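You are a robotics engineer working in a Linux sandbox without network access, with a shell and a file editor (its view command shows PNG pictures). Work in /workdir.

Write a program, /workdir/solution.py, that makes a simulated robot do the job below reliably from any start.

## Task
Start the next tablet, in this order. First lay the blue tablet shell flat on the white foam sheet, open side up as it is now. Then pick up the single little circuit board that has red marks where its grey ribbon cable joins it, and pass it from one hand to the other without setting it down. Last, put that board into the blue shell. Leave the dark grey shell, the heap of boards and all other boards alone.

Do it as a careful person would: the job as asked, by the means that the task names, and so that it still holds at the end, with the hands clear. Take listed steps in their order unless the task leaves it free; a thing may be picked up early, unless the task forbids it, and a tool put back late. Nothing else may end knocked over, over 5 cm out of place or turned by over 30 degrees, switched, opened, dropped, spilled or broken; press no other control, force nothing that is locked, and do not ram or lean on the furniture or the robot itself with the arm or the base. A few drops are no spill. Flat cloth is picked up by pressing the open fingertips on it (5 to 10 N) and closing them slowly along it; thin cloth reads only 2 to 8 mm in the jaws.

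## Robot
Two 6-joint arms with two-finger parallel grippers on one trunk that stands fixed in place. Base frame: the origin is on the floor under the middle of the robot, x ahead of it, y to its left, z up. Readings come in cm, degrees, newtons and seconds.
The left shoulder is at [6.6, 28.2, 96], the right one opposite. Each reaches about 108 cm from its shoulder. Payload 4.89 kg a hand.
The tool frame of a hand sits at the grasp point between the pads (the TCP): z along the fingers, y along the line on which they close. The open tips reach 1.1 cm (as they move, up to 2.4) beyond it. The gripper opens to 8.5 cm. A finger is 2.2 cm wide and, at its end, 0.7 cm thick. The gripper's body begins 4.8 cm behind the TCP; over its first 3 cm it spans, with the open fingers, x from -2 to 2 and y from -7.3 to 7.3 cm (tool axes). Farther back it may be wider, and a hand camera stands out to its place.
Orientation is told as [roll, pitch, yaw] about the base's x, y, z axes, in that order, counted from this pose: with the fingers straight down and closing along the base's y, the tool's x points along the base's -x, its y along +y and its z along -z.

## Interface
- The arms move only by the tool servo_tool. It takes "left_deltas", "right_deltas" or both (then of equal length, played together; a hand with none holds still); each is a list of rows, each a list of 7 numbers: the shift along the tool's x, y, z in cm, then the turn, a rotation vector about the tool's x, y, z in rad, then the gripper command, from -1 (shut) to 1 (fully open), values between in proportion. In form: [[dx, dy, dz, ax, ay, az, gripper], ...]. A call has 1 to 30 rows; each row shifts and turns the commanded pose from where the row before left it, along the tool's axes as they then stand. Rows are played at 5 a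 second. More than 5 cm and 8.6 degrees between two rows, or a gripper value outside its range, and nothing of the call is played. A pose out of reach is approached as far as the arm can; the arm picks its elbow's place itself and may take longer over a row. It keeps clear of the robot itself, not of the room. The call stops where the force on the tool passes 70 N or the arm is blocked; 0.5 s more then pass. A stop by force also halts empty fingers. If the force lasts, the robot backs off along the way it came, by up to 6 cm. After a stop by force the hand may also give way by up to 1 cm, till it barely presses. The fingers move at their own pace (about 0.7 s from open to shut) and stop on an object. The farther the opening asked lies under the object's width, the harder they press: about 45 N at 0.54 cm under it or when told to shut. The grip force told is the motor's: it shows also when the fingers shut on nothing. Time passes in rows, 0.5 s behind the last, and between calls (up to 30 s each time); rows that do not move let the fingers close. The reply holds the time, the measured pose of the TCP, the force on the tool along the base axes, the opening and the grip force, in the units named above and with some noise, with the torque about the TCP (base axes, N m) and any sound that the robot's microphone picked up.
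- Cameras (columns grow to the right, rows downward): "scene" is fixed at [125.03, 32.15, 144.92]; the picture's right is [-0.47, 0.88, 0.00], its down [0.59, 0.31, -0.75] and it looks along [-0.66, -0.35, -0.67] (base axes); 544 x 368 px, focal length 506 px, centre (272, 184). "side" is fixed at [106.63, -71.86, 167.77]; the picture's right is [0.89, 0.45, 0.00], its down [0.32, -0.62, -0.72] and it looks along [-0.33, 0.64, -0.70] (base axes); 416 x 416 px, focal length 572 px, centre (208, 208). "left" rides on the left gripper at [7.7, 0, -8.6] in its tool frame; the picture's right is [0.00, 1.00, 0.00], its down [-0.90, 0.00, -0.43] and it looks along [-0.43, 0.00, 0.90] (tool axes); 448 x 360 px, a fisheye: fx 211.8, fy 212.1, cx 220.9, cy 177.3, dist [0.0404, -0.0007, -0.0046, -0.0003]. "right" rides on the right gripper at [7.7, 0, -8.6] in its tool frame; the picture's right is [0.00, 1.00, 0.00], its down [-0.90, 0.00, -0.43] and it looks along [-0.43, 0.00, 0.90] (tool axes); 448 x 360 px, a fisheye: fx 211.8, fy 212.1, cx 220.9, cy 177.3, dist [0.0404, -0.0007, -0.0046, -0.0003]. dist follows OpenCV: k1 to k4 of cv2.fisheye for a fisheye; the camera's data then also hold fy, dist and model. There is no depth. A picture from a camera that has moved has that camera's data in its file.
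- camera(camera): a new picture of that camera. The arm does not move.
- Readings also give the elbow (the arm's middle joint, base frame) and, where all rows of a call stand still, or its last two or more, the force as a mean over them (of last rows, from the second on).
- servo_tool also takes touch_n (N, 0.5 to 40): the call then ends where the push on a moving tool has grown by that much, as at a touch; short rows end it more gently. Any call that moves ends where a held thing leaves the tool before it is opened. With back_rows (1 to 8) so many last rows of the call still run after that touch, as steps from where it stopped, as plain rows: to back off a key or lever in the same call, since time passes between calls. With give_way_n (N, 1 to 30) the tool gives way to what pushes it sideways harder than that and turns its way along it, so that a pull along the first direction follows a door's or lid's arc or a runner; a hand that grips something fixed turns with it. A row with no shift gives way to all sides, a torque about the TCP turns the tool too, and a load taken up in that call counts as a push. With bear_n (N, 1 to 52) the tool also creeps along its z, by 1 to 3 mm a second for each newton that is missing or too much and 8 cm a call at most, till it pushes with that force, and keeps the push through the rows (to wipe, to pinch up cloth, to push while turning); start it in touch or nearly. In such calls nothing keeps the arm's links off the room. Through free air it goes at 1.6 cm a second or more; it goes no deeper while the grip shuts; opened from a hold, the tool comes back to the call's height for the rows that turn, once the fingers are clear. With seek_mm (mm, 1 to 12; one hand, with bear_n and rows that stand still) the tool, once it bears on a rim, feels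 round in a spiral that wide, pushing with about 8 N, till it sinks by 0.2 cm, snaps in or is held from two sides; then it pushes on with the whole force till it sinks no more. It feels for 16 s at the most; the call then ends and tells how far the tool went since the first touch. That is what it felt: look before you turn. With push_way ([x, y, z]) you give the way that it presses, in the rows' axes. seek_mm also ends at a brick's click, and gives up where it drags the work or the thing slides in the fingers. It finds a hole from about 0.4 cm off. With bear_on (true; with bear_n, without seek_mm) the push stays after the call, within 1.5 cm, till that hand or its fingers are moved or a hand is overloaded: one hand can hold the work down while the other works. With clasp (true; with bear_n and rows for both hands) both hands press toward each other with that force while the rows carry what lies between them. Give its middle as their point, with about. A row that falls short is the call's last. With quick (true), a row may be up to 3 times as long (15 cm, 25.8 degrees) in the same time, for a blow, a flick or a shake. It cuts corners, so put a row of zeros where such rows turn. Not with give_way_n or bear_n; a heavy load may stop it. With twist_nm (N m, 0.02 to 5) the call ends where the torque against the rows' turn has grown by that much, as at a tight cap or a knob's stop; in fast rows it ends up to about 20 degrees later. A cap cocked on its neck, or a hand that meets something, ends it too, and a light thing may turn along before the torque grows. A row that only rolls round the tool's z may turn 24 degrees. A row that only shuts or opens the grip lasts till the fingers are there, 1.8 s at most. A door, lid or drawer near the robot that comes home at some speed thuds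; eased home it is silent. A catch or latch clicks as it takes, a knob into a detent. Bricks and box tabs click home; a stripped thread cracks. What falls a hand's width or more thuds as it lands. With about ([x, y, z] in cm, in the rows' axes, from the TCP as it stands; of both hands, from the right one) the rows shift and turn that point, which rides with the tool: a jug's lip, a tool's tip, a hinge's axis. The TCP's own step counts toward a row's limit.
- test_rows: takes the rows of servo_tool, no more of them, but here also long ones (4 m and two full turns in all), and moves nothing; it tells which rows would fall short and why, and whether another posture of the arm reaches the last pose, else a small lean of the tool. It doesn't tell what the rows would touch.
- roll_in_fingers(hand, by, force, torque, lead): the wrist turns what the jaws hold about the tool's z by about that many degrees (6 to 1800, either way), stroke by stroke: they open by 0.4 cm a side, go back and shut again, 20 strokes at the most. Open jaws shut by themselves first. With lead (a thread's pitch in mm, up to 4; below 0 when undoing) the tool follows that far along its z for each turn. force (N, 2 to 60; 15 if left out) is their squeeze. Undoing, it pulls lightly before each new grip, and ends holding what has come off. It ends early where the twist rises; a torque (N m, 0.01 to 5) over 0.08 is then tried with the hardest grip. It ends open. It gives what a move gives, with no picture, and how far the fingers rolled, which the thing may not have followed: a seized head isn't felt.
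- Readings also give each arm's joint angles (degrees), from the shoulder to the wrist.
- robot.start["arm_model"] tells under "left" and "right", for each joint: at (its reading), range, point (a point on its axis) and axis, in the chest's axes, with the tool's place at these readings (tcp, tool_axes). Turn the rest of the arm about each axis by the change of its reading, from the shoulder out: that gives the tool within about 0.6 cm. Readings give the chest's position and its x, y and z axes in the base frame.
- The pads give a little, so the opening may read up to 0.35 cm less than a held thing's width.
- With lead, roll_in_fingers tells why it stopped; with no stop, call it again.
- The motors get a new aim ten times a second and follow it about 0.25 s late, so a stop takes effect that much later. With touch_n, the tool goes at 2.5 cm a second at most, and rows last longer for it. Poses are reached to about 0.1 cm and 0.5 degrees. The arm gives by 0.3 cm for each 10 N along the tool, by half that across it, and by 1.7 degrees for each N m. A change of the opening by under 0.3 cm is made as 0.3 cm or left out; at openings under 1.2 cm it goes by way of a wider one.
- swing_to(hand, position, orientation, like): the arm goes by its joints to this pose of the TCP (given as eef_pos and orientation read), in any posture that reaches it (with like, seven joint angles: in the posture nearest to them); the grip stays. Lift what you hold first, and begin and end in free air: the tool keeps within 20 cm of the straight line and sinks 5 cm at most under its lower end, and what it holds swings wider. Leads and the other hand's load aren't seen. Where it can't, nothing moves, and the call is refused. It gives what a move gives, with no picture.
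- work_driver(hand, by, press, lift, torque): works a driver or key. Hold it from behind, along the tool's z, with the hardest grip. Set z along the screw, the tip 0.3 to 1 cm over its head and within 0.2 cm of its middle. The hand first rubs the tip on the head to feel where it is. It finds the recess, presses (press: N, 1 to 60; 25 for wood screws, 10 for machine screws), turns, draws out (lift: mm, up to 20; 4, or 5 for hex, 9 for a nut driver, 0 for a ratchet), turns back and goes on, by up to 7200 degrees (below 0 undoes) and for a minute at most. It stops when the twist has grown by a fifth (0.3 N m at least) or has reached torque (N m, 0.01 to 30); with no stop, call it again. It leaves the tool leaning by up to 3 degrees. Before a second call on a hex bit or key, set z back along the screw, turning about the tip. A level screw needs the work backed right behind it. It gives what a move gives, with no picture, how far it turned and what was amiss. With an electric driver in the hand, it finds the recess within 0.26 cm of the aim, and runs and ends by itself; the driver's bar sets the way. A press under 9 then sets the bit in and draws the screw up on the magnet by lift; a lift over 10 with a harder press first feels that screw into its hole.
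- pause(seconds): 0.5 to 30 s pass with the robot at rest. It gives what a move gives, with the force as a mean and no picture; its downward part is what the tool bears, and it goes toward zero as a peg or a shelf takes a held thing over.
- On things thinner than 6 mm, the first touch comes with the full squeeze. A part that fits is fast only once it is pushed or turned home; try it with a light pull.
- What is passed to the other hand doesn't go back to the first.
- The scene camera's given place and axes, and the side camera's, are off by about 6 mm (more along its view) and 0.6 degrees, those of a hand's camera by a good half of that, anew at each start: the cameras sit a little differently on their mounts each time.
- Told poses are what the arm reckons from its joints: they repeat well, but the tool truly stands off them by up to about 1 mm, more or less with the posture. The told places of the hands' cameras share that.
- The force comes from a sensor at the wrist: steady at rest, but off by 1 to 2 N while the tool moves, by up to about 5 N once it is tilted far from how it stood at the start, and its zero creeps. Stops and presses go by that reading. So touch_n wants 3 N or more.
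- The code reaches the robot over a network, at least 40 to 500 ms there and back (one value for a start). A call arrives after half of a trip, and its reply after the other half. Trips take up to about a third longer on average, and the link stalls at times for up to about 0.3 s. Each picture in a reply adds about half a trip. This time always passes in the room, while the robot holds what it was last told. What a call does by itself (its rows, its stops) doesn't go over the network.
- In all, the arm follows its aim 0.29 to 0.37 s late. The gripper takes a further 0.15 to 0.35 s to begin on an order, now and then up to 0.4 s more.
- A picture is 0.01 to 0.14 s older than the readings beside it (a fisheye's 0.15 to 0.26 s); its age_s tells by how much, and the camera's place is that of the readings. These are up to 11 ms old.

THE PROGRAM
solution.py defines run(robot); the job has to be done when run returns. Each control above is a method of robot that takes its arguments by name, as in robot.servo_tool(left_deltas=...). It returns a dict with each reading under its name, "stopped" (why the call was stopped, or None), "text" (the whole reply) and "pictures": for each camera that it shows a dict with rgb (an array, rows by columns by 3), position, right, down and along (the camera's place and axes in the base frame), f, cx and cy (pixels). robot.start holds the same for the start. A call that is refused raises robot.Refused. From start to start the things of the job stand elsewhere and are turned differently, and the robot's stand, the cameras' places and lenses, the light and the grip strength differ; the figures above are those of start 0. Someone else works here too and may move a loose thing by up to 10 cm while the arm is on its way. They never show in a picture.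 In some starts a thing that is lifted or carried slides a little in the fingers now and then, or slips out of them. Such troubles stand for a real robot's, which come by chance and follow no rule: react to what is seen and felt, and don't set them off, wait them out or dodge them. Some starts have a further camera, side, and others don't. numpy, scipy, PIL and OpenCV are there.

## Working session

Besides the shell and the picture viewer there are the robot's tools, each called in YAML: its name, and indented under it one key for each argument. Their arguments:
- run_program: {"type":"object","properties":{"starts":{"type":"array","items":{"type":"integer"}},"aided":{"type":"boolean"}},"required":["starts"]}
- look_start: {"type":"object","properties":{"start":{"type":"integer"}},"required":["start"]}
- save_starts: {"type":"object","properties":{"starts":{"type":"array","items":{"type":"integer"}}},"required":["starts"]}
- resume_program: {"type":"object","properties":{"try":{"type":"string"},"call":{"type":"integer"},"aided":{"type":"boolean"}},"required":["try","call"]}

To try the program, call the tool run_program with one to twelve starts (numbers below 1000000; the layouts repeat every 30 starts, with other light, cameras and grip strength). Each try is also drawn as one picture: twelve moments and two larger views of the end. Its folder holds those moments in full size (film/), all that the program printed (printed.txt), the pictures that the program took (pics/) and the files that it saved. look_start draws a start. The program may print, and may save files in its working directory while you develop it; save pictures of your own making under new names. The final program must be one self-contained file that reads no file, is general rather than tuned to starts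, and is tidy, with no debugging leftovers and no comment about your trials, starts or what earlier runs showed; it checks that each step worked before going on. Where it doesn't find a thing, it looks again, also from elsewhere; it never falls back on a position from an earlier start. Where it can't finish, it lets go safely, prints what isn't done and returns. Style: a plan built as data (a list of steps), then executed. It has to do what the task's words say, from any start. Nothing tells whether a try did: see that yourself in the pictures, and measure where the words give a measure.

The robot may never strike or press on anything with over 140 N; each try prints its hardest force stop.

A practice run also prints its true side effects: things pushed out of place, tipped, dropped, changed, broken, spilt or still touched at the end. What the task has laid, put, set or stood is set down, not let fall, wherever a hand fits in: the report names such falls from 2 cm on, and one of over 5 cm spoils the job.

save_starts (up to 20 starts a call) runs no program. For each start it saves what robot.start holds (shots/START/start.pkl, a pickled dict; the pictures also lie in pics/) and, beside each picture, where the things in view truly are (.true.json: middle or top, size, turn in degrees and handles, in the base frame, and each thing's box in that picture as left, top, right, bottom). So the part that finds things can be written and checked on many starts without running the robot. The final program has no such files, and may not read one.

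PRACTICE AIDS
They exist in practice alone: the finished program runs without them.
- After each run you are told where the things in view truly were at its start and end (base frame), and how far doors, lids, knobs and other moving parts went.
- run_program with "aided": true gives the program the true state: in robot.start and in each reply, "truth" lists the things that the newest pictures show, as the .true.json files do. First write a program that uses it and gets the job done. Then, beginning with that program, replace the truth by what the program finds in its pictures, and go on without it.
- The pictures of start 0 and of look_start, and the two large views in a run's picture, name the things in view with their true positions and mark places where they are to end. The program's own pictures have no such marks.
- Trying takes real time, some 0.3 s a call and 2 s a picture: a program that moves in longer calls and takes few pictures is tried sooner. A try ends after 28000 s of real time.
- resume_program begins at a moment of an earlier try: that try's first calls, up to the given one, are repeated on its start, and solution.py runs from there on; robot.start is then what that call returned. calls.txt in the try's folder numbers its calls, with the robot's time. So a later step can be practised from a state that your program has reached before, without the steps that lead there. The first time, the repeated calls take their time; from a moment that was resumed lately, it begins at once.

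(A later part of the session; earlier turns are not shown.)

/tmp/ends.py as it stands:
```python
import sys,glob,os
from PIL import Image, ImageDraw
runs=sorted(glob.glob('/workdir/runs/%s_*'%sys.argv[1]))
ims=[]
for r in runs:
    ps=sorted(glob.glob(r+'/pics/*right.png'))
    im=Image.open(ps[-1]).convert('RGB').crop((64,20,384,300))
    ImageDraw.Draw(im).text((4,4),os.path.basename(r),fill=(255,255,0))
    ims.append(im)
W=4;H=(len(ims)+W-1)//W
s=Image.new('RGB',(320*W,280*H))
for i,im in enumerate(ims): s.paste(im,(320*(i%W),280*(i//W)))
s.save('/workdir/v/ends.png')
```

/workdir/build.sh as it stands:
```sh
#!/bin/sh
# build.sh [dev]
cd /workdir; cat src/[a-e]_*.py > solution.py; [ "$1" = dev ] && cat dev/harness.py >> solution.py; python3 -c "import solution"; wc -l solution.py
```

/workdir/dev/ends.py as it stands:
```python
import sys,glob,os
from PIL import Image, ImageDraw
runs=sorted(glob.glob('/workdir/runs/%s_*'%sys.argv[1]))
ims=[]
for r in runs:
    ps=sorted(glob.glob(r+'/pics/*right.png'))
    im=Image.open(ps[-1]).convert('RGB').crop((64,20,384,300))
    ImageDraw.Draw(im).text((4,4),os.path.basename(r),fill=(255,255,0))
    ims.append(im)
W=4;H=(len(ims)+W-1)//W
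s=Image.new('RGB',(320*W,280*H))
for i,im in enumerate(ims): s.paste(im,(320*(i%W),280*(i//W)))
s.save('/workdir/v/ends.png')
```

run_program:
  starts: [70,71,72,73,74,75]
  aided: true

```text
start 70: the program ran to its end; ended at 305 s after 118 calls; force stops 0; side effects: returned board was let fall 3 cm into its place; picture: runs/034_start70/film.png
truly, at the start (base frame, cm): tablet shell middle [79.2, 16.1, 76.4], turned -82.0 degrees; foam sheet middle [97.1, -8.3, 76.0], its own corners [[81.8, 1.4, 76.1], [83.9, -17.3, 76.1], [112.4, -18.0, 75.8], [110.3, 0.8, 75.8]], 100% lying open; returned board middle [72.0, -11.0, 79.4], turned 90.0 degrees; screw shaker middle [69.0, 33.5, 77.5], turned -70.0 degrees; ribbon cable middle [72.0, -6.4, 79.2], turned to 2.0 degrees (shut 0.0, open 120.0); sponge middle [72.0, -11.0, 77.6]; earth cord middle [70.8, -19.7, 76.2]; ribbon cable middle [72.0, 0.1, 78.5], turned to 8.3 degrees (shut 0.0, open 120.0); strap snap middle [80.2, -18.2, 77.0], turned 134.0 degrees; wrist strap middle [82.8, -20.9, 77.1], its own corners [[80.4, -18.7, 76.1], [80.7, -18.4, 76.1], [80.7, -18.4, 78.2], [80.5, -18.7, 78.2]], 17% lying open; emergency stop middle [93.1, 41.5, 84.6], slid to 0.0 (shut 0.0, open 0.6); tweezer leg middle [71.5, -52.4, 96.9], turned to -0.0 degrees (shut 0.0, open 3.0); ribbon cable middle [80.4, -33.8, 77.5], turned to -8.6 degrees (shut 0.0, open 120.0); tweezers middle [71.8, -52.4, 96.9], turned -56.0 degrees
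truly, at the end (base frame, cm): tablet shell middle [97.2, -8.3, 76.5], turned -90.0 degrees; foam sheet middle [97.1, -8.3, 76.0], its own corners [[81.8, 1.4, 76.1], [83.9, -17.4, 76.1], [112.4, -18.0, 75.8], [110.3, 0.8, 75.8]], 100% lying open; returned board middle [92.5, -8.5, 77.1], turned 21.0 degrees; screw shaker middle [69.0, 33.5, 77.5], turned -70.0 degrees; earth cord middle [70.8, -19.7, 76.2]; sponge middle [72.0, -10.8, 77.6]; cover tray middle [74.0, -58.2, 94.4], turned 91.0 degrees; ribbon cable middle [77.4, -37.6, 76.7], turned to -0.7 degrees (shut 0.0, open 120.0); ribbon cable middle [77.2, -38.6, 76.1], turned to -0.4 degrees (shut 0.0, open 120.0); ribbon cable middle [80.4, -33.8, 77.5], turned to -8.6 degrees (shut 0.0, open 120.0); ribbon cable middle [78.6, -35.8, 76.1], turned to -0.9 degrees (shut 0.0, open 120.0); strap snap middle [80.2, -18.2, 77.0], turned 134.0 degrees; ribbon cable middle [79.1, -37.9, 76.8], turned to -3.1 degrees (shut 0.0, open 120.0); ribbon cable middle [78.7, -38.8, 76.8], turned to -2.8 degrees (shut 0.0, open 120.0); ribbon cable middle [80.2, -38.4, 77.0], turned to 0.9 degrees (shut 0.0, open 120.0); ribbon cable middle [80.7, -38.2, 77.3], turned to 0.8 degrees (shut 0.0, open 120.0)
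truly, parts that move: ribbon cable turns from 0 (shut) to 120 (open) degrees: 2 at the start, 2 to 2.2 on the way, 2.2 at the end; ribbon cable turns from 0 (shut) to 120 (open) degrees: 8.3 at the start, 8.3 to 8.7 on the way, 8.7 at the end; emergency stop slides from 0 (shut) to 6 (open) mm: 0 at the start, 0 to 0 on the way, 0 at the end; tweezer leg turns from 0 (shut) to 3 (open) degrees: -0 at the start, -0 to -0 on the way, -0 at the end; ribbon cable turns from 0 (shut) to 120 (open) degrees: -8.6 at the start, -8.6 to -8.6 on the way, -8.6 at the end; ribbon cable turns from 0 (shut) to 120 (open) degrees: -0.7 at the start, -0.7 to -0.7 on the way, -0.7 at the end; ribbon cable turns from 0 (shut) to 120 (open) degrees: -0.4 at the start, -0.4 to -0.4 on the way, -0.4 at the end; ribbon cable turns from 0 (shut) to 120 (open) degrees: -0.9 at the start, -0.9 to -0.9 on the way, -0.9 at the end
Trying to lay the shell on the foam: the blue shell has moved.
Trying to pick up the board: the board is not where it was expected.
Trying to put the board into the shell: forced drop.
Done: the shell lies on the foam, and the board, passed from hand to hand, lies in the shell.

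start 71: the program ran to its end; ended at 284 s after 122 calls; force stops 0; side effects: none; picture: runs/034_start71/film.png
truly, at the start (base frame, cm): tablet shell middle [71.3, 3.3, 76.4], turned 176.0 degrees; foam sheet middle [97.1, -13.3, 76.0], its own corners [[81.8, -3.6, 76.1], [83.9, -22.3, 76.1], [112.4, -23.0, 75.8], [110.3, -4.2, 75.8]], 100% lying open; returned board middle [72.0, -16.0, 79.4], turned 90.0 degrees; steel bracket middle [74.9, -52.4, 96.6], turned -115.0 degrees; tweezer leg middle [71.5, -57.4, 96.9], turned to -0.0 degrees (shut 0.0, open 3.0); tweezers middle [71.8, -57.4, 96.9], turned -56.0 degrees; cover tray middle [74.0, -63.2, 94.4], turned 91.0 degrees; ribbon cable middle [77.4, -42.6, 76.7], turned to -0.7 degrees (shut 0.0, open 120.0); ribbon cable middle [80.4, -38.8, 77.5], turned to -8.6 degrees (shut 0.0, open 120.0); ribbon cable middle [79.1, -42.9, 76.8], turned to -3.1 degrees (shut 0.0, open 120.0); ribbon cable middle [78.7, -43.8, 76.8], turned to -2.8 degrees (shut 0.0, open 120.0); ribbon cable middle [77.2, -43.6, 76.1], turned to -0.4 degrees (shut 0.0, open 120.0); ribbon cable middle [78.6, -40.8, 76.1], turned to -0.9 degrees (shut 0.0, open 120.0); ribbon cable middle [80.7, -43.2, 77.3], turned to 0.8 degrees (shut 0.0, open 120.0); ribbon cable middle [81.2, -42.6, 77.4], turned to -4.6 degrees (shut 0.0, open 120.0); ribbon cable middle [80.2, -43.4, 77.0], turned to 0.9 degrees (shut 0.0, open 120.0)
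truly, at the end (base frame, cm): tablet shell middle [97.2, -13.2, 76.5], turned 90.0 degrees; foam sheet middle [97.1, -13.3, 76.0], its own corners [[81.8, -3.6, 76.1], [83.9, -22.3, 76.1], [112.4, -23.0, 75.8], [110.3, -4.2, 75.8]], 100% lying open; returned board middle [93.1, -9.3, 76.6], turned 35.0 degrees; screw shaker middle [69.0, 28.5, 77.5], turned -70.0 degrees; earth cord middle [70.8, -24.7, 76.2]; sponge middle [72.0, -15.9, 77.6]; steel bracket middle [74.9, -52.4, 96.6], turned -115.0 degrees; strap snap middle [80.2, -23.2, 77.0], turned 134.0 degrees; ribbon cable middle [77.4, -42.6, 76.7], turned to -0.7 degrees (shut 0.0, open 120.0); ribbon cable middle [80.4, -38.8, 77.5], turned to -8.6 degrees (shut 0.0, open 120.0); wrist strap middle [82.8, -25.9, 77.1], its own corners [[80.4, -23.7, 76.1], [80.7, -23.4, 76.1], [80.7, -23.4, 78.2], [80.5, -23.7, 78.2]], 17% lying open; ribbon cable middle [78.6, -40.8, 76.1], turned to -0.9 degrees (shut 0.0, open 120.0); ribbon cable middle [77.2, -43.6, 76.1], turned to -0.4 degrees (shut 0.0, open 120.0); ribbon cable middle [79.1, -42.9, 76.8], turned to -3.1 degrees (shut 0.0, open 120.0); ribbon cable middle [78.7, -43.8, 76.8], turned to -2.8 degrees (shut 0.0, open 120.0)
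truly, parts that move: tweezer leg turns from 0 (shut) to 3 (open) degrees: -0 at the start, -0 to -0 on the way, -0 at the end; ribbon cable turns from 0 (shut) to 120 (open) degrees: -0.7 at the start, -0.7 to -0.7 on the way, -0.7 at the end; ribbon cable turns from 0 (shut) to 120 (open) degrees: -8.6 at the start, -8.6 to -8.6 on the way, -8.6 at the end; ribbon cable turns from 0 (shut) to 120 (open) degrees: -3.1 at the start, -3.1 to -3.1 on the way, -3.1 at the end; ribbon cable turns from 0 (shut) to 120 (open) degrees: -2.8 at the start, -2.8 to -2.8 on the way, -2.8 at the end; ribbon cable turns from 0 (shut) to 120 (open) degrees: -0.4 at the start, -0.4 to -0.4 on the way, -0.4 at the end; ribbon cable turns from 0 (shut) to 120 (open) degrees: -0.9 at the start, -0.9 to -0.9 on the way, -0.9 at the end; ribbon cable turns from 0 (shut) to 120 (open) degrees: 0.8 at the start, 0.8 to 0.8 on the way, 0.8 at the end
Trying to lay the shell on the foam: the blue shell is not where it was expected.
Trying to pick up the board: the board is not where it was expected.
Trying to put the board into the shell: forced drop.
Done: the shell lies on the foam, and the board, passed from hand to hand, lies in the shell.

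start 72: the program ran to its end; ended at 277 s after 120 calls; force stops 0; side effects: returned board was let fall 3 cm into its place; picture: runs/034_start72/film.png
truly, at the start (base frame, cm): tablet shell middle [64.7, 5.1, 76.4], turned 157.0 degrees; foam sheet middle [92.1, -13.3, 76.0], its own corners [[76.8, -3.6, 76.1], [78.9, -22.3, 76.1], [107.4, -22.9, 75.8], [105.3, -4.2, 75.8]], 100% lying open; returned board middle [67.0, -16.0, 79.4], turned 90.0 degrees; screw shaker middle [64.0, 28.5, 77.5], turned -70.0 degrees; steel bracket middle [69.9, -52.4, 96.6], turned -115.0 degrees; earth cord middle [65.8, -24.7, 76.2]; tweezer leg middle [66.5, -57.4, 96.9], turned to -0.0 degrees (shut 0.0, open 3.0); sponge middle [67.0, -16.0, 77.6]; tweezers middle [66.8, -57.3, 96.9], turned -56.0 degrees; ribbon cable middle [67.0, -11.4, 79.2], turned to 2.0 degrees (shut 0.0, open 120.0); strap snap middle [75.2, -23.1, 77.0], turned 134.0 degrees; ribbon cable middle [75.4, -38.8, 77.5], turned to -8.6 degrees (shut 0.0, open 120.0); ribbon cable middle [72.4, -42.6, 76.7], turned to -0.7 degrees (shut 0.0, open 120.0); emergency stop middle [88.1, 36.5, 84.6], slid to 0.0 (shut 0.0, open 0.6); ribbon cable middle [73.7, -40.8, 76.1], turned to -0.9 degrees (shut 0.0, open 120.0); wrist strap middle [77.8, -25.9, 77.1], its own corners [[75.5, -23.6, 76.1], [75.7, -23.4, 76.1], [75.7, -23.4, 78.2], [75.5, -23.7, 78.2]], 17% lying open
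truly, at the end (base frame, cm): tablet shell middle [92.1, -13.3, 76.5], turned 90.0 degrees; foam sheet middle [92.1, -13.3, 76.0], its own corners [[76.8, -3.6, 76.1], [78.9, -22.3, 76.1], [107.4, -22.9, 75.8], [105.3, -4.2, 75.8]], 100% lying open; returned board middle [87.9, -8.8, 76.6], turned 23.0 degrees; screw shaker middle [64.0, 28.5, 77.5], turned -70.0 degrees; earth cord middle [65.8, -24.7, 76.2]; steel bracket middle [69.9, -52.4, 96.6], turned -115.0 degrees; sponge middle [67.0, -15.8, 77.6]; tweezer leg middle [66.5, -57.4, 96.9], turned to -0.0 degrees (shut 0.0, open 3.0); tweezers middle [66.8, -57.3, 96.9], turned -56.0 degrees; strap snap middle [75.2, -23.1, 77.0], turned 134.0 degrees; wrist strap middle [77.8, -25.9, 77.1], its own corners [[75.5, -23.6, 76.1], [75.7, -23.4, 76.1], [75.7, -23.4, 78.2], [75.5, -23.7, 78.2]], 17% lying open; ribbon cable middle [75.4, -38.8, 77.5], turned to -8.6 degrees (shut 0.0, open 120.0); ribbon cable middle [72.4, -42.6, 76.7], turned to -0.7 degrees (shut 0.0, open 120.0); ribbon cable middle [73.7, -40.8, 76.1], turned to -0.9 degrees (shut 0.0, open 120.0); ribbon cable middle [72.2, -43.6, 76.1], turned to -0.4 degrees (shut 0.0, open 120.0); ribbon cable middle [74.1, -42.8, 76.8], turned to -3.1 degrees (shut 0.0, open 120.0)
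truly, parts that move: tweezer leg turns from 0 (shut) to 3 (open) degrees: -0 at the start, -0 to -0 on the way, -0 at the end; ribbon cable turns from 0 (shut) to 120 (open) degrees: 2 at the start, 2 to 2 on the way, 2 at the end; ribbon cable turns from 0 (shut) to 120 (open) degrees: -8.6 at the start, -8.6 to -8.6 on the way, -8.6 at the end; ribbon cable turns from 0 (shut) to 120 (open) degrees: -0.7 at the start, -0.7 to -0.7 on the way, -0.7 at the end; emergency stop slides from 0 (shut) to 6 (open) mm: 0 at the start, 0 to 0 on the way, 0 at the end; ribbon cable turns from 0 (shut) to 120 (open) degrees: -0.9 at the start, -0.9 to -0.9 on the way, -0.9 at the end; ribbon cable turns from 0 (shut) to 120 (open) degrees: 8.3 at the start, 8.3 to 8.7 on the way, 8.7 at the end; belt stop button slides from 0 (shut) to 4 (open) mm: -0 at the start, -0 to -0 on the way, -0 at the end
Trying to lay the shell on the foam: the blue shell has moved.
Trying to pick up the board: the board is not where it was expected.
Trying to put the board into the shell: forced drop.
Done: the shell lies on the foam, and the board, passed from hand to hand, lies in the shell.

start 73: the program ran to its end; ended at 550 s after 240 calls; force stops 0; side effects: none; picture: runs/034_start73/film.png
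truly, at the start (base frame, cm): tablet shell middle [77.4, 9.4, 76.4], turned -87.0 degrees; foam sheet middle [102.1, -8.3, 76.0], its own corners [[86.8, 1.4, 76.1], [88.9, -17.3, 76.1], [117.4, -18.0, 75.8], [115.3, 0.8, 75.8]], 100% lying open; returned board middle [77.0, -11.0, 79.4], turned 90.0 degrees; earth cord middle [75.8, -19.7, 76.2]; screw shaker middle [74.0, 33.5, 77.5], turned -70.0 degrees; sponge middle [77.0, -11.0, 77.6]; ribbon cable middle [77.0, -6.4, 79.2], turned to 2.0 degrees (shut 0.0, open 120.0); ribbon cable middle [82.4, -37.6, 76.7], turned to -0.7 degrees (shut 0.0, open 120.0); ribbon cable middle [82.2, -38.6, 76.1], turned to -0.4 degrees (shut 0.0, open 120.0); strap snap middle [85.2, -18.2, 77.0], turned 134.0 degrees; ribbon cable middle [83.6, -35.8, 76.1], turned to -0.9 degrees (shut 0.0, open 120.0); ribbon cable middle [85.4, -33.8, 77.5], turned to -8.6 degrees (shut 0.0, open 120.0); ribbon cable middle [84.1, -37.9, 76.8], turned to -3.1 degrees (shut 0.0, open 120.0); ribbon cable middle [83.7, -38.8, 76.8], turned to -2.8 degrees (shut 0.0, open 120.0); ribbon cable middle [85.2, -38.4, 77.0], turned to 0.9 degrees (shut 0.0, open 120.0); ribbon cable middle [85.7, -38.2, 77.3], turned to 0.8 degrees (shut 0.0, open 120.0)
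truly, at the end (base frame, cm): tablet shell middle [102.1, -8.0, 76.5], turned -90.0 degrees; foam sheet middle [102.1, -8.3, 76.0], its own corners [[86.8, 1.4, 76.1], [88.9, -17.3, 76.1], [117.4, -18.0, 75.8], [115.3, 0.8, 75.8]], 100% lying open; returned board middle [94.9, -8.9, 76.5], turned 21.0 degrees; screw shaker middle [74.0, 33.5, 77.5], turned -70.0 degrees; earth cord middle [75.8, -19.7, 76.2]; sponge middle [77.0, -10.7, 77.6]; cover tray middle [79.0, -58.2, 94.4], turned 91.0 degrees
truly, parts that move: ribbon cable turns from 0 (shut) to 120 (open) degrees: 2 at the start, 2 to 2.2 on the way, 2.2 at the end; ribbon cable turns from 0 (shut) to 120 (open) degrees: -0.7 at the start, -0.7 to -0.7 on the way, -0.7 at the end; ribbon cable turns from 0 (shut) to 120 (open) degrees: -0.4 at the start, -0.4 to -0.4 on the way, -0.4 at the end; ribbon cable turns from 0 (shut) to 120 (open) degrees: -0.9 at the start, -0.9 to -0.9 on the way, -0.9 at the end; ribbon cable turns from 0 (shut) to 120 (open) degrees: -8.6 at the start, -8.6 to -8.6 on the way, -8.6 at the end; ribbon cable turns from 0 (shut) to 120 (open) degrees: -3.1 at the start, -3.1 to -3.1 on the way, -3.1 at the end; ribbon cable turns from 0 (shut) to 120 (open) degrees: -2.8 at the start, -2.8 to -2.8 on the way, -2.8 at the end; ribbon cable turns from 0 (shut) to 120 (open) degrees: 0.9 at the start, 0.9 to 0.9 on the way, 0.9 at the end
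Trying to lay the shell on the foam: the blue shell has moved.
Trying to pick up the board: the board is not where it was expected.
Trying to pass the board to the other hand: the right arm stopped: stopped in row 9 (right hand): the held thing left the tool; the commanded pose is now the measured one.
Trying to put the board into the shell: forced drop.
Done: the shell lies on the foam, and the board, passed from hand to hand, lies in the shell.

start 74: the program ran to its end; ended at 416 s after 171 calls; force stops 0; side effects: none; picture: runs/034_start74/film.png
truly, at the start (base frame, cm): tablet shell middle [64.3, 9.4, 76.4], turned -15.0 degrees; foam sheet middle [92.1, -8.3, 76.0], its own corners [[76.8, 1.4, 76.1], [78.9, -17.3, 76.1], [107.4, -18.0, 75.8], [105.3, 0.8, 75.8]], 100% lying open; returned board middle [67.0, -11.0, 79.4], turned 90.0 degrees; ribbon cable middle [67.0, -6.4, 79.2], turned to 2.0 degrees (shut 0.0, open 120.0); sponge middle [67.0, -11.0, 77.6]; earth cord middle [65.8, -19.7, 76.2]; ribbon cable middle [67.0, 0.1, 78.5], turned to 8.3 degrees (shut 0.0, open 120.0); screw shaker middle [64.0, 33.5, 77.5], turned -70.0 degrees; strap snap middle [75.2, -18.2, 77.0], turned 134.0 degrees; wrist strap middle [77.8, -20.9, 77.1], its own corners [[75.4, -18.7, 76.1], [75.7, -18.4, 76.1], [75.7, -18.4, 78.2], [75.5, -18.7, 78.2]], 17% lying open; ribbon cable middle [75.4, -33.8, 77.5], turned to -8.6 degrees (shut 0.0, open 120.0); steel bracket middle [69.9, -47.4, 96.6], turned -115.0 degrees; ribbon cable middle [72.4, -37.6, 76.7], turned to -0.7 degrees (shut 0.0, open 120.0); ribbon cable middle [73.6, -35.8, 76.1], turned to -0.9 degrees (shut 0.0, open 120.0); ribbon cable middle [76.9, -33.9, 76.2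], turned to 0.5 degrees (shut 0.0, open 120.0); ribbon cable middle [72.2, -38.6, 76.1], turned to -0.4 degrees (shut 0.0, open 120.0)
truly, at the end (base frame, cm): tablet shell middle [92.1, -8.2, 76.5], turned -90.0 degrees; foam sheet middle [92.1, -8.3, 76.0], its own corners [[76.9, 1.4, 76.1], [78.9, -17.3, 76.1], [107.4, -17.9, 75.8], [105.4, 0.8, 75.8]], 100% lying open; returned board middle [87.9, -9.0, 76.5], turned 13.0 degrees; steel bracket middle [69.9, -47.4, 96.6], turned -115.0 degrees; tweezer leg middle [66.5, -52.4, 96.9], turned to -0.0 degrees (shut 0.0, open 3.0); screw shaker middle [64.0, 33.5, 77.5], turned -70.0 degrees; tweezers middle [66.8, -52.4, 96.9], turned -56.0 degrees; earth cord middle [65.8, -19.7, 76.2]; sponge middle [67.0, -10.8, 77.6]; ribbon cable middle [72.4, -37.6, 76.7], turned to -0.7 degrees (shut 0.0, open 120.0); ribbon cable middle [75.4, -33.8, 77.5], turned to -8.6 degrees (shut 0.0, open 120.0); cover tray middle [69.0, -58.2, 94.4], turned 91.0 degrees; strap snap middle [75.2, -18.2, 77.0], turned 134.0 degrees; ribbon cable middle [72.2, -38.6, 76.1], turned to -0.4 degrees (shut 0.0, open 120.0); ribbon cable middle [73.6, -35.8, 76.1], turned to -0.9 degrees (shut 0.0, open 120.0); ribbon cable middle [74.1, -37.9, 76.8], turned to -3.1 degrees (shut 0.0, open 120.0)
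truly, parts that move: ribbon cable turns from 0 (shut) to 120 (open) degrees: 2 at the start, 2 to 2.2 on the way, 2.2 at the end; ribbon cable turns from 0 (shut) to 120 (open) degrees: 8.3 at the start, 8.3 to 8.8 on the way, 8.8 at the end; ribbon cable turns from 0 (shut) to 120 (open) degrees: -8.6 at the start, -8.6 to -8.6 on the way, -8.6 at the end; ribbon cable turns from 0 (shut) to 120 (open) degrees: -0.7 at the start, -0.7 to -0.7 on the way, -0.7 at the end; ribbon cable turns from 0 (shut) to 120 (open) degrees: -0.9 at the start, -0.9 to -0.9 on the way, -0.9 at the end; ribbon cable turns from 0 (shut) to 120 (open) degrees: 0.5 at the start, 0.5 to 0.5 on the way, 0.5 at the end; ribbon cable turns from 0 (shut) to 120 (open) degrees: -0.4 at the start, -0.4 to -0.4 on the way, -0.4 at the end; tweezer leg turns from 0 (shut) to 3 (open) degrees: -0 at the start, -0 to -0 on the way, -0 at the end
Trying to lay the shell on the foam: the blue shell has moved.
Trying to pick up the board: the board is not where it was expected.
Trying to put the board into the shell: forced drop.
Done: the shell lies on the foam, and the board, passed from hand to hand, lies in the shell.

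start 75: the program ran to its end; ended at 804 s after 315 calls; force stops 0; side effects: none; picture: runs/034_start75/film.png
truly, at the start (base frame, cm): tablet shell middle [80.6, 15.6, 76.4], turned 91.0 degrees; foam sheet middle [102.1, -8.3, 76.0], its own corners [[86.8, 1.4, 76.1], [88.9, -17.3, 76.1], [117.4, -18.0, 75.8], [115.3, 0.8, 75.8]], 100% lying open; returned board middle [77.0, -11.0, 79.4], turned 90.0 degrees; screw shaker middle [74.0, 33.5, 77.5], turned -70.0 degrees; steel bracket middle [79.9, -47.4, 96.6], turned -115.0 degrees; earth cord middle [75.8, -19.7, 76.2]; sponge middle [77.0, -11.0, 77.6]; ribbon cable middle [77.0, -6.4, 79.2], turned to 2.0 degrees (shut 0.0, open 120.0); tweezer leg middle [76.5, -52.4, 96.9], turned to -0.0 degrees (shut 0.0, open 3.0); tweezers middle [76.8, -52.4, 96.9], turned -56.0 degrees; strap snap middle [85.2, -18.2, 77.0], turned 134.0 degrees; ribbon cable middle [77.0, 0.1, 78.5], turned to 8.3 degrees (shut 0.0, open 120.0); wrist strap middle [87.8, -20.9, 77.1], its own corners [[85.4, -18.7, 76.1], [85.7, -18.4, 76.1], [85.7, -18.4, 78.2], [85.5, -18.7, 78.2]], 17% lying open; ribbon cable middle [85.4, -33.8, 77.5], turned to -8.6 degrees (shut 0.0, open 120.0); ribbon cable middle [82.4, -37.6, 76.7], turned to -0.7 degrees (shut 0.0, open 120.0); ribbon cable middle [83.6, -35.8, 76.1], turned to -0.9 degrees (shut 0.0, open 120.0)
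truly, at the end (base frame, cm): tablet shell middle [101.8, -8.3, 76.5], turned 98.0 degrees; foam sheet middle [101.6, -8.4, 76.0], its own corners [[85.2, -0.9, 76.1], [89.7, -19.2, 76.1], [118.1, -15.9, 75.8], [113.5, 2.4, 75.8]], 100% lying open; returned board middle [94.9, -9.9, 76.6], turned 35.0 degrees; screw shaker middle [74.0, 33.5, 77.5], turned -70.0 degrees; tweezers middle [76.8, -52.4, 96.9], turned -56.0 degrees; earth cord middle [75.8, -19.7, 76.2]; sponge middle [77.0, -11.1, 77.6]; cover tray middle [79.0, -58.2, 94.4], turned 91.0 degrees
truly, parts that move: ribbon cable turns from 0 (shut) to 120 (open) degrees: 2 at the start, 2 to 2 on the way, 2 at the end; tweezer leg turns from 0 (shut) to 3 (open) degrees: -0 at the start, -0 to -0 on the way, -0 at the end; ribbon cable turns from 0 (shut) to 120 (open) degrees: 8.3 at the start, 8.3 to 8.7 on the way, 8.7 at the end; ribbon cable turns from 0 (shut) to 120 (open) degrees: -8.6 at the start, -8.6 to -8.6 on the way, -8.6 at the end; ribbon cable turns from 0 (shut) to 120 (open) degrees: -0.7 at the start, -0.7 to -0.7 on the way, -0.7 at the end; ribbon cable turns from 0 (shut) to 120 (open) degrees: -0.9 at the start, -0.9 to -0.9 on the way, -0.9 at the end; emergency stop slides from 0 (shut) to 6 (open) mm: 0 at the start, 0 to 0 on the way, 0 at the end; ribbon cable turns from 0 (shut) to 120 (open) degrees: 2 at the start, 0.5 to 2 on the way, 0.5 at the end
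Trying to lay the shell on the foam: the blue shell is not where it was expected.
Trying to pick up the board: the board is not where it was expected.
Trying to put the board into the shell: forced drop.
Trying to fetch the board, if it has fallen: the board is not in the fingers.
Trying to fetch the board, if it has fallen: the left arm stopped: stopped in row 15 (left hand): the held thing left the tool; the commanded pose is now the measured one.
Trying to fetch the board, if it has fallen: the board is not in the fingers.
Trying to fetch the board, if it has fallen: the board is not in the fingers.
Trying to fetch the board, if it has fallen: the left arm stopped: stopped in row 6 (left hand): the held thing left the tool; the commanded pose is now the measured one.
Done: the shell lies on the foam, and the board, passed from hand to hand, lies in the shell.
```

```bash
cd /workdir && python3 dev/ends.py 034; dev/lg 034_start70 170 | sed -n '/FORCED late/,$p' | grep -v "fit MARKS" | head -30
```

```text
 255.7 FORCED late 1
 257.9 #102 left 4 [91.49 -7.06 82.09] [-32.6 44.5 78.5] F0.5 o 3.56 board([92.5 -8.5 77.1] 21.0 17 [76.3 77.9])
 257.9 === find the board with the red marks
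 259.6 #103 left 4 [91.51 -7.04 86.98] [-32.5 44.5 78.5] F-0.3 o 4.55 
 264.6 #104 left 20 [50.03 38.15 105.75] [-0.2 -0.3 -0.1] F-0.2 o 8.51 
 268.6 #105 right 15 [92.97 -6.48 90.09] [-0.1 -15.3 22.3] F0.9 o 8.48 
 268.6 marked 1 [92.51 -8.39 77.15 20.98 2.08 16.3 ] 0.89 ('ERR' array([0.01 0.11 0.05]) 17)
 274.6 #107 right 18 [91.81 -8.34 83.76] [-4.5 1.7 130.9] F1.1 o 8.48 
 276.6 #109 right 3 [91.82 -8.33 87.03] [-4.6 1.7 130.8] F0.0 o 8.48 
 281.4 #110 right 19 [90.82 -9.05 82.94] [0.0 -4.7 21.4] F1.0 o 8.48 
 283.7 #112 right 4 [90.75 -9.05 86.94] [0.0 -4.7 21.4] F0.2 o 8.48 
 288.3 #113 right 18 [91.96 -8.86 83.71] [4.7 1.9 -88.6] F0.7 o 8.48 
 288.3 marked 4 [92.47 -8.37 77.24 21.19 1.35 17.48] 0.87 ('ERR' array([-0.03 0.13 0.14]) 17)
 288.3 === check the result and clear the hands
 293.3 #115 right 3 [91.98 -8.87 87.08] [4.7 1.9 -88.6] F0.5 o 8.48 
 299.5 #116 right 26 [92.96 -4.57 94.28] [-13.8 -6.3 85.9] F1.0 o 8.48 
 299.5 fit SHELL_BLUE 1 [ 97.16 -8.18 76.63 -90.41 0. 0. ] score 0.94 seen 1.00 ERR [-0.04 0.12 0.13 -0.41 0. ] 
 299.5 fit BOARD 1 [92.47 -8.43 77.22 20.75 1.49 17.47] score 0.92 seen 1.00 ERR [-0.03 0.07 0.12 -0.25 0.53] 
 304.6 #118 right 16 [50.05 -26.05 105.97] [0.0 0.0 -0.1] F0.6 o 8.48 
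```

View /workdir/v/ends.png

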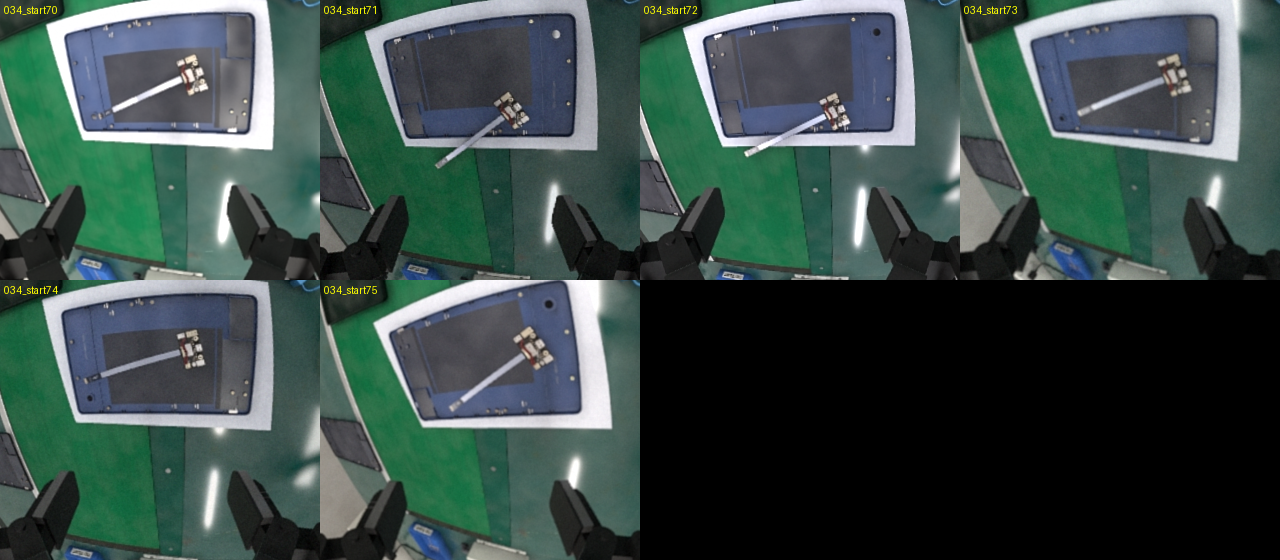

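```bash
cd /workdir && ./build.sh && awk 'length>120' solution.py; grep -nE "open\(|pickle|truth|imwrite|HARNESS" solution.py; cp solution.py dev/solution_035.py; ls runs | sed -E 's/.*_start//' | sort -nu | tr '\n' ' '
```

```text
1386 solution.py
0 1 2 3 4 5 6 7 8 9 10 11 12 13 14 15 16 17 18 19 20 21 22 23 24 25 26 27 28 29 34 35 36 37 38 39 60 61 62 63 64 65 70 71 72 73 74 75 130 131 132 133 134 135 136 137 138 139 140 141 442 443 444 445 446 447 448 449 450 451 452 453 
```

run_program:
  starts: [604,605,606,607,608,609,610,611,612,613,614,615]

```text
start 604: the program ran to its end; ended at 186 s after 87 calls; force stops 0; side effects: none; picture: runs/035_start604/film.png
truly, at the start (base frame, cm): tablet shell middle [63.4, 4.8, 76.4], turned 165.0 degrees; foam sheet middle [92.1, -13.3, 76.0], its own corners [[76.8, -3.6, 76.1], [78.9, -22.3, 76.1], [107.4, -23.0, 75.8], [105.3, -4.2, 75.8]], 100% lying open; returned board middle [67.0, -16.0, 79.4], turned 90.0 degrees; screw shaker middle [64.0, 28.5, 77.5], turned -70.0 degrees; steel bracket middle [69.9, -52.4, 96.6], turned -115.0 degrees; earth cord middle [65.8, -24.7, 76.2]; emergency stop middle [88.1, 36.5, 84.6], slid to 0.0 (shut 0.0, open 0.6); tweezer leg middle [66.5, -57.4, 96.9], turned to -0.0 degrees (shut 0.0, open 3.0); sponge middle [67.0, -16.0, 77.6]; ribbon cable middle [67.0, -11.4, 79.2], turned to 2.0 degrees (shut 0.0, open 120.0); tweezers middle [66.8, -57.4, 96.9], turned -56.0 degrees; strap snap middle [75.2, -23.2, 77.0], turned 134.0 degrees; ribbon cable middle [67.0, -4.9, 78.5], turned to 8.3 degrees (shut 0.0, open 120.0); wrist strap middle [77.8, -25.9, 77.1], its own corners [[75.4, -23.7, 76.1], [75.7, -23.4, 76.1], [75.7, -23.4, 78.2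], [75.5, -23.7, 78.2]], 17% lying open; ribbon cable middle [75.4, -38.8, 77.5], turned to -8.6 degrees (shut 0.0, open 120.0); ribbon cable middle [72.4, -42.6, 76.7], turned to -0.7 degrees (shut 0.0, open 120.0)
truly, at the end (base frame, cm): tablet shell middle [92.1, -13.2, 76.5], turned 90.0 degrees; foam sheet middle [92.1, -13.3, 76.0], its own corners [[76.8, -3.6, 76.1], [78.9, -22.3, 76.1], [107.4, -23.0, 75.8], [105.3, -4.2, 75.8]], 100% lying open; returned board middle [87.5, -14.1, 76.5], turned 16.0 degrees; screw shaker middle [64.0, 28.5, 77.5], turned -70.0 degrees; earth cord middle [65.8, -24.7, 76.2]; steel bracket middle [69.9, -52.4, 96.6], turned -115.0 degrees; sponge middle [67.0, -15.7, 77.6]; tweezer leg middle [66.5, -57.4, 96.9], turned to -0.0 degrees (shut 0.0, open 3.0); tweezers middle [66.8, -57.4, 96.9], turned -56.0 degrees; strap snap middle [75.2, -23.2, 77.0], turned 134.0 degrees; wrist strap middle [77.8, -25.9, 77.1], its own corners [[75.4, -23.7, 76.1], [75.7, -23.4, 76.1], [75.7, -23.4, 78.2], [75.5, -23.7, 78.2]], 17% lying open; ribbon cable middle [75.4, -38.8, 77.5], turned to -8.6 degrees (shut 0.0, open 120.0); ribbon cable middle [72.4, -42.6, 76.7], turned to -0.7 degrees (shut 0.0, open 120.0); ribbon cable middle [73.6, -40.8, 76.1], turned to -0.9 degrees (shut 0.0, open 120.0); ribbon cable middle [72.2, -43.6, 76.1], turned to -0.4 degrees (shut 0.0, open 120.0); ribbon cable middle [74.1, -42.9, 76.8], turned to -3.1 degrees (shut 0.0, open 120.0)
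truly, parts that move: emergency stop slides from 0 (shut) to 6 (open) mm: 0 at the start, 0 to 0 on the way, 0 at the end; tweezer leg turns from 0 (shut) to 3 (open) degrees: -0 at the start, -0 to -0 on the way, -0 at the end; ribbon cable turns from 0 (shut) to 120 (open) degrees: 2 at the start, 2 to 2.3 on the way, 2.3 at the end; ribbon cable turns from 0 (shut) to 120 (open) degrees: 8.3 at the start, 8.3 to 8.8 on the way, 8.8 at the end; ribbon cable turns from 0 (shut) to 120 (open) degrees: -8.6 at the start, -8.6 to -8.6 on the way, -8.6 at the end; ribbon cable turns from 0 (shut) to 120 (open) degrees: -0.7 at the start, -0.7 to -0.7 on the way, -0.7 at the end; belt stop button slides from 0 (shut) to 4 (open) mm: -0 at the start, -0 to -0 on the way, -0 at the end; belt start button slides from 0 (shut) to 4 (open) mm: -0 at the start, -0 to -0 on the way, -0 at the end
Done: the shell lies on the foam, and the board, passed from hand to hand, lies in the shell.

start 605: the program ran to its end; ended at 193 s after 87 calls; force stops 0; side effects: none; picture: runs/035_start605/film.png
truly, at the start (base frame, cm): tablet shell middle [69.4, 19.2, 76.4], turned 82.0 degrees; foam sheet middle [97.1, -3.3, 76.0], its own corners [[81.8, 6.4, 76.1], [83.9, -12.3, 76.1], [112.4, -13.0, 75.8], [110.3, 5.8, 75.8]], 100% lying open; returned board middle [72.0, -6.0, 79.4], turned 90.0 degrees; earth cord middle [70.8, -14.7, 76.2]; sponge middle [72.0, -6.0, 77.6]; ribbon cable middle [72.0, -1.4, 79.2], turned to 2.0 degrees (shut 0.0, open 120.0); strap snap middle [80.2, -13.2, 77.0], turned 134.0 degrees; screw shaker middle [69.0, 38.5, 77.5], turned -70.0 degrees; steel bracket middle [74.9, -42.4, 96.6], turned -115.0 degrees;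 wrist strap middle [82.8, -15.9, 77.1], its own corners [[80.4, -13.7, 76.1], [80.7, -13.4, 76.1], [80.7, -13.4, 78.2], [80.5, -13.7, 78.2]], 17% lying open; ribbon cable middle [72.0, 5.1, 78.5], turned to 8.3 degrees (shut 0.0, open 120.0); ribbon cable middle [80.4, -28.8, 77.5], turned to -8.6 degrees (shut 0.0, open 120.0); ribbon cable middle [77.4, -32.6, 76.7], turned to -0.7 degrees (shut 0.0, open 120.0); ribbon cable middle [78.6, -30.8, 76.1], turned to -0.9 degrees (shut 0.0, open 120.0); tweezer leg middle [71.5, -47.4, 96.9], turned to -0.0 degrees (shut 0.0, open 3.0); ribbon cable middle [79.1, -32.9, 76.8], turned to -3.1 degrees (shut 0.0, open 120.0)
truly, at the end (base frame, cm): tablet shell middle [97.3, -3.5, 76.5], turned 90.0 degrees; foam sheet middle [97.1, -3.3, 76.0], its own corners [[81.8, 6.4, 76.1], [83.9, -12.3, 76.1], [112.4, -13.0, 75.8], [110.3, 5.8, 75.8]], 100% lying open; returned board middle [92.6, -4.5, 76.5], turned 15.0 degrees; steel bracket middle [74.9, -42.4, 96.6], turned -115.0 degrees; tweezer leg middle [71.5, -47.4, 96.9], turned to -0.0 degrees (shut 0.0, open 3.0); tweezers middle [71.8, -47.4, 96.9], turned -56.0 degrees; screw shaker middle [69.0, 38.5, 77.5], turned -70.0 degrees; cover tray middle [74.0, -53.2, 94.4], turned 91.0 degrees; earth cord middle [70.8, -14.7, 76.2]; foam tray middle [74.4, -53.6, 90.3], turned -89.0 degrees; ribbon cable middle [77.4, -32.6, 76.7], turned to -0.7 degrees (shut 0.0, open 120.0); ribbon cable middle [77.2, -33.6, 76.1], turned to -0.4 degrees (shut 0.0, open 120.0); sponge middle [72.0, -5.8, 77.6]; ribbon cable middle [78.7, -33.8, 76.8], turned to -2.8 degrees (shut 0.0, open 120.0); ribbon cable middle [78.6, -30.8, 76.1], turned to -0.9 degrees (shut 0.0, open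 120.0); ribbon cable middle [79.1, -32.9, 76.8], turned to -3.1 degrees (shut 0.0, open 120.0)
truly, parts that move: ribbon cable turns from 0 (shut) to 120 (open) degrees: 2 at the start, 2 to 2.3 on the way, 2.3 at the end; ribbon cable turns from 0 (shut) to 120 (open) degrees: 8.3 at the start, 8.3 to 8.7 on the way, 8.7 at the end; ribbon cable turns from 0 (shut) to 120 (open) degrees: -8.6 at the start, -8.6 to -8.6 on the way, -8.6 at the end; ribbon cable turns from 0 (shut) to 120 (open) degrees: -0.7 at the start, -0.7 to -0.7 on the way, -0.7 at the end; ribbon cable turns from 0 (shut) to 120 (open) degrees: -0.9 at the start, -0.9 to -0.9 on the way, -0.9 at the end; tweezer leg turns from 0 (shut) to 3 (open) degrees: -0 at the start, -0 to -0 on the way, -0 at the end; ribbon cable turns from 0 (shut) to 120 (open) degrees: -3.1 at the start, -3.1 to -3.1 on the way, -3.1 at the end; emergency stop slides from 0 (shut) to 6 (open) mm: 0 at the start, 0 to 0 on the way, 0 at the end
Done: the shell lies on the foam, and the board, passed from hand to hand, lies in the shell.

start 606: the program ran to its end; ended at 178 s after 86 calls; force stops 0; side effects: none; picture: runs/035_start606/film.png
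truly, at the start (base frame, cm): tablet shell middle [86.9, 14.4, 76.4], turned -92.0 degrees; foam sheet middle [102.1, -8.3, 76.0], its own corners [[86.8, 1.4, 76.1], [88.9, -17.3, 76.1], [117.4, -18.0, 75.8], [115.3, 0.8, 75.8]], 100% lying open; returned board middle [77.0, -11.0, 79.4], turned 90.0 degrees; steel bracket middle [79.9, -47.4, 96.6], turned -115.0 degrees; tweezer leg middle [76.5, -52.4, 96.9], turned to -0.0 degrees (shut 0.0, open 3.0); tweezers middle [76.8, -52.4, 96.9], turned -56.0 degrees; earth cord middle [75.8, -19.7, 76.2]; ribbon cable middle [82.4, -37.6, 76.7], turned to -0.7 degrees (shut 0.0, open 120.0); ribbon cable middle [85.4, -33.8, 77.5], turned to -8.6 degrees (shut 0.0, open 120.0); sponge middle [77.0, -11.0, 77.6]; cover tray middle [79.0, -58.2, 94.4], turned 91.0 degrees; ribbon cable middle [83.6, -35.8, 76.1], turned to -0.9 degrees (shut 0.0, open 120.0); ribbon cable middle [82.2, -38.6, 76.1], turned to -0.4 degrees (shut 0.0, open 120.0); ribbon cable middle [84.1, -37.9, 76.8], turned to -3.1 degrees (shut 0.0, open 120.0); ribbon cable middle [83.7, -38.8, 76.8], turned to -2.8 degrees (shut 0.0, open 120.0); strap snap middle [85.2, -18.2, 77.0], turned 134.0 degrees
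truly, at the end (base frame, cm): tablet shell middle [102.2, -8.2, 76.5], turned -89.0 degrees; foam sheet middle [102.1, -8.3, 76.0], its own corners [[86.8, 1.4, 76.1], [88.9, -17.3, 76.1], [117.4, -18.0, 75.8], [115.3, 0.8, 75.8]], 100% lying open; returned board middle [96.2, -9.6, 76.5], turned 25.0 degrees; screw shaker middle [74.0, 33.5, 77.5], turned -70.0 degrees; earth cord middle [75.8, -19.7, 76.2]; sponge middle [77.0, -11.0, 77.6]; cover tray middle [79.0, -58.2, 94.4], turned 91.0 degrees; ribbon cable middle [82.4, -37.6, 76.7], turned to -0.7 degrees (shut 0.0, open 120.0)
truly, parts that move: tweezer leg turns from 0 (shut) to 3 (open) degrees: -0 at the start, -0 to -0 on the way, -0 at the end; ribbon cable turns from 0 (shut) to 120 (open) degrees: -0.7 at the start, -0.7 to -0.7 on the way, -0.7 at the end; ribbon cable turns from 0 (shut) to 120 (open) degrees: -8.6 at the start, -8.6 to -8.6 on the way, -8.6 at the end; ribbon cable turns from 0 (shut) to 120 (open) degrees: -0.9 at the start, -0.9 to -0.9 on the way, -0.9 at the end; ribbon cable turns from 0 (shut) to 120 (open) degrees: -0.4 at the start, -0.4 to -0.4 on the way, -0.4 at the end; ribbon cable turns from 0 (shut) to 120 (open) degrees: -3.1 at the start, -3.1 to -3.1 on the way, -3.1 at the end; ribbon cable turns from 0 (shut) to 120 (open) degrees: -2.8 at the start, -2.8 to -2.8 on the way, -2.8 at the end; ribbon cable turns from 0 (shut) to 120 (open) degrees: 2 at the start, -0.7 to 2 on the way, -0.7 at the end
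Done: the shell lies on the foam, and the board, passed from hand to hand, lies in the shell.

start 607: the program ran to its end; ended at 191 s after 85 calls; force stops 0; side effects: none; picture: runs/035_start607/film.png
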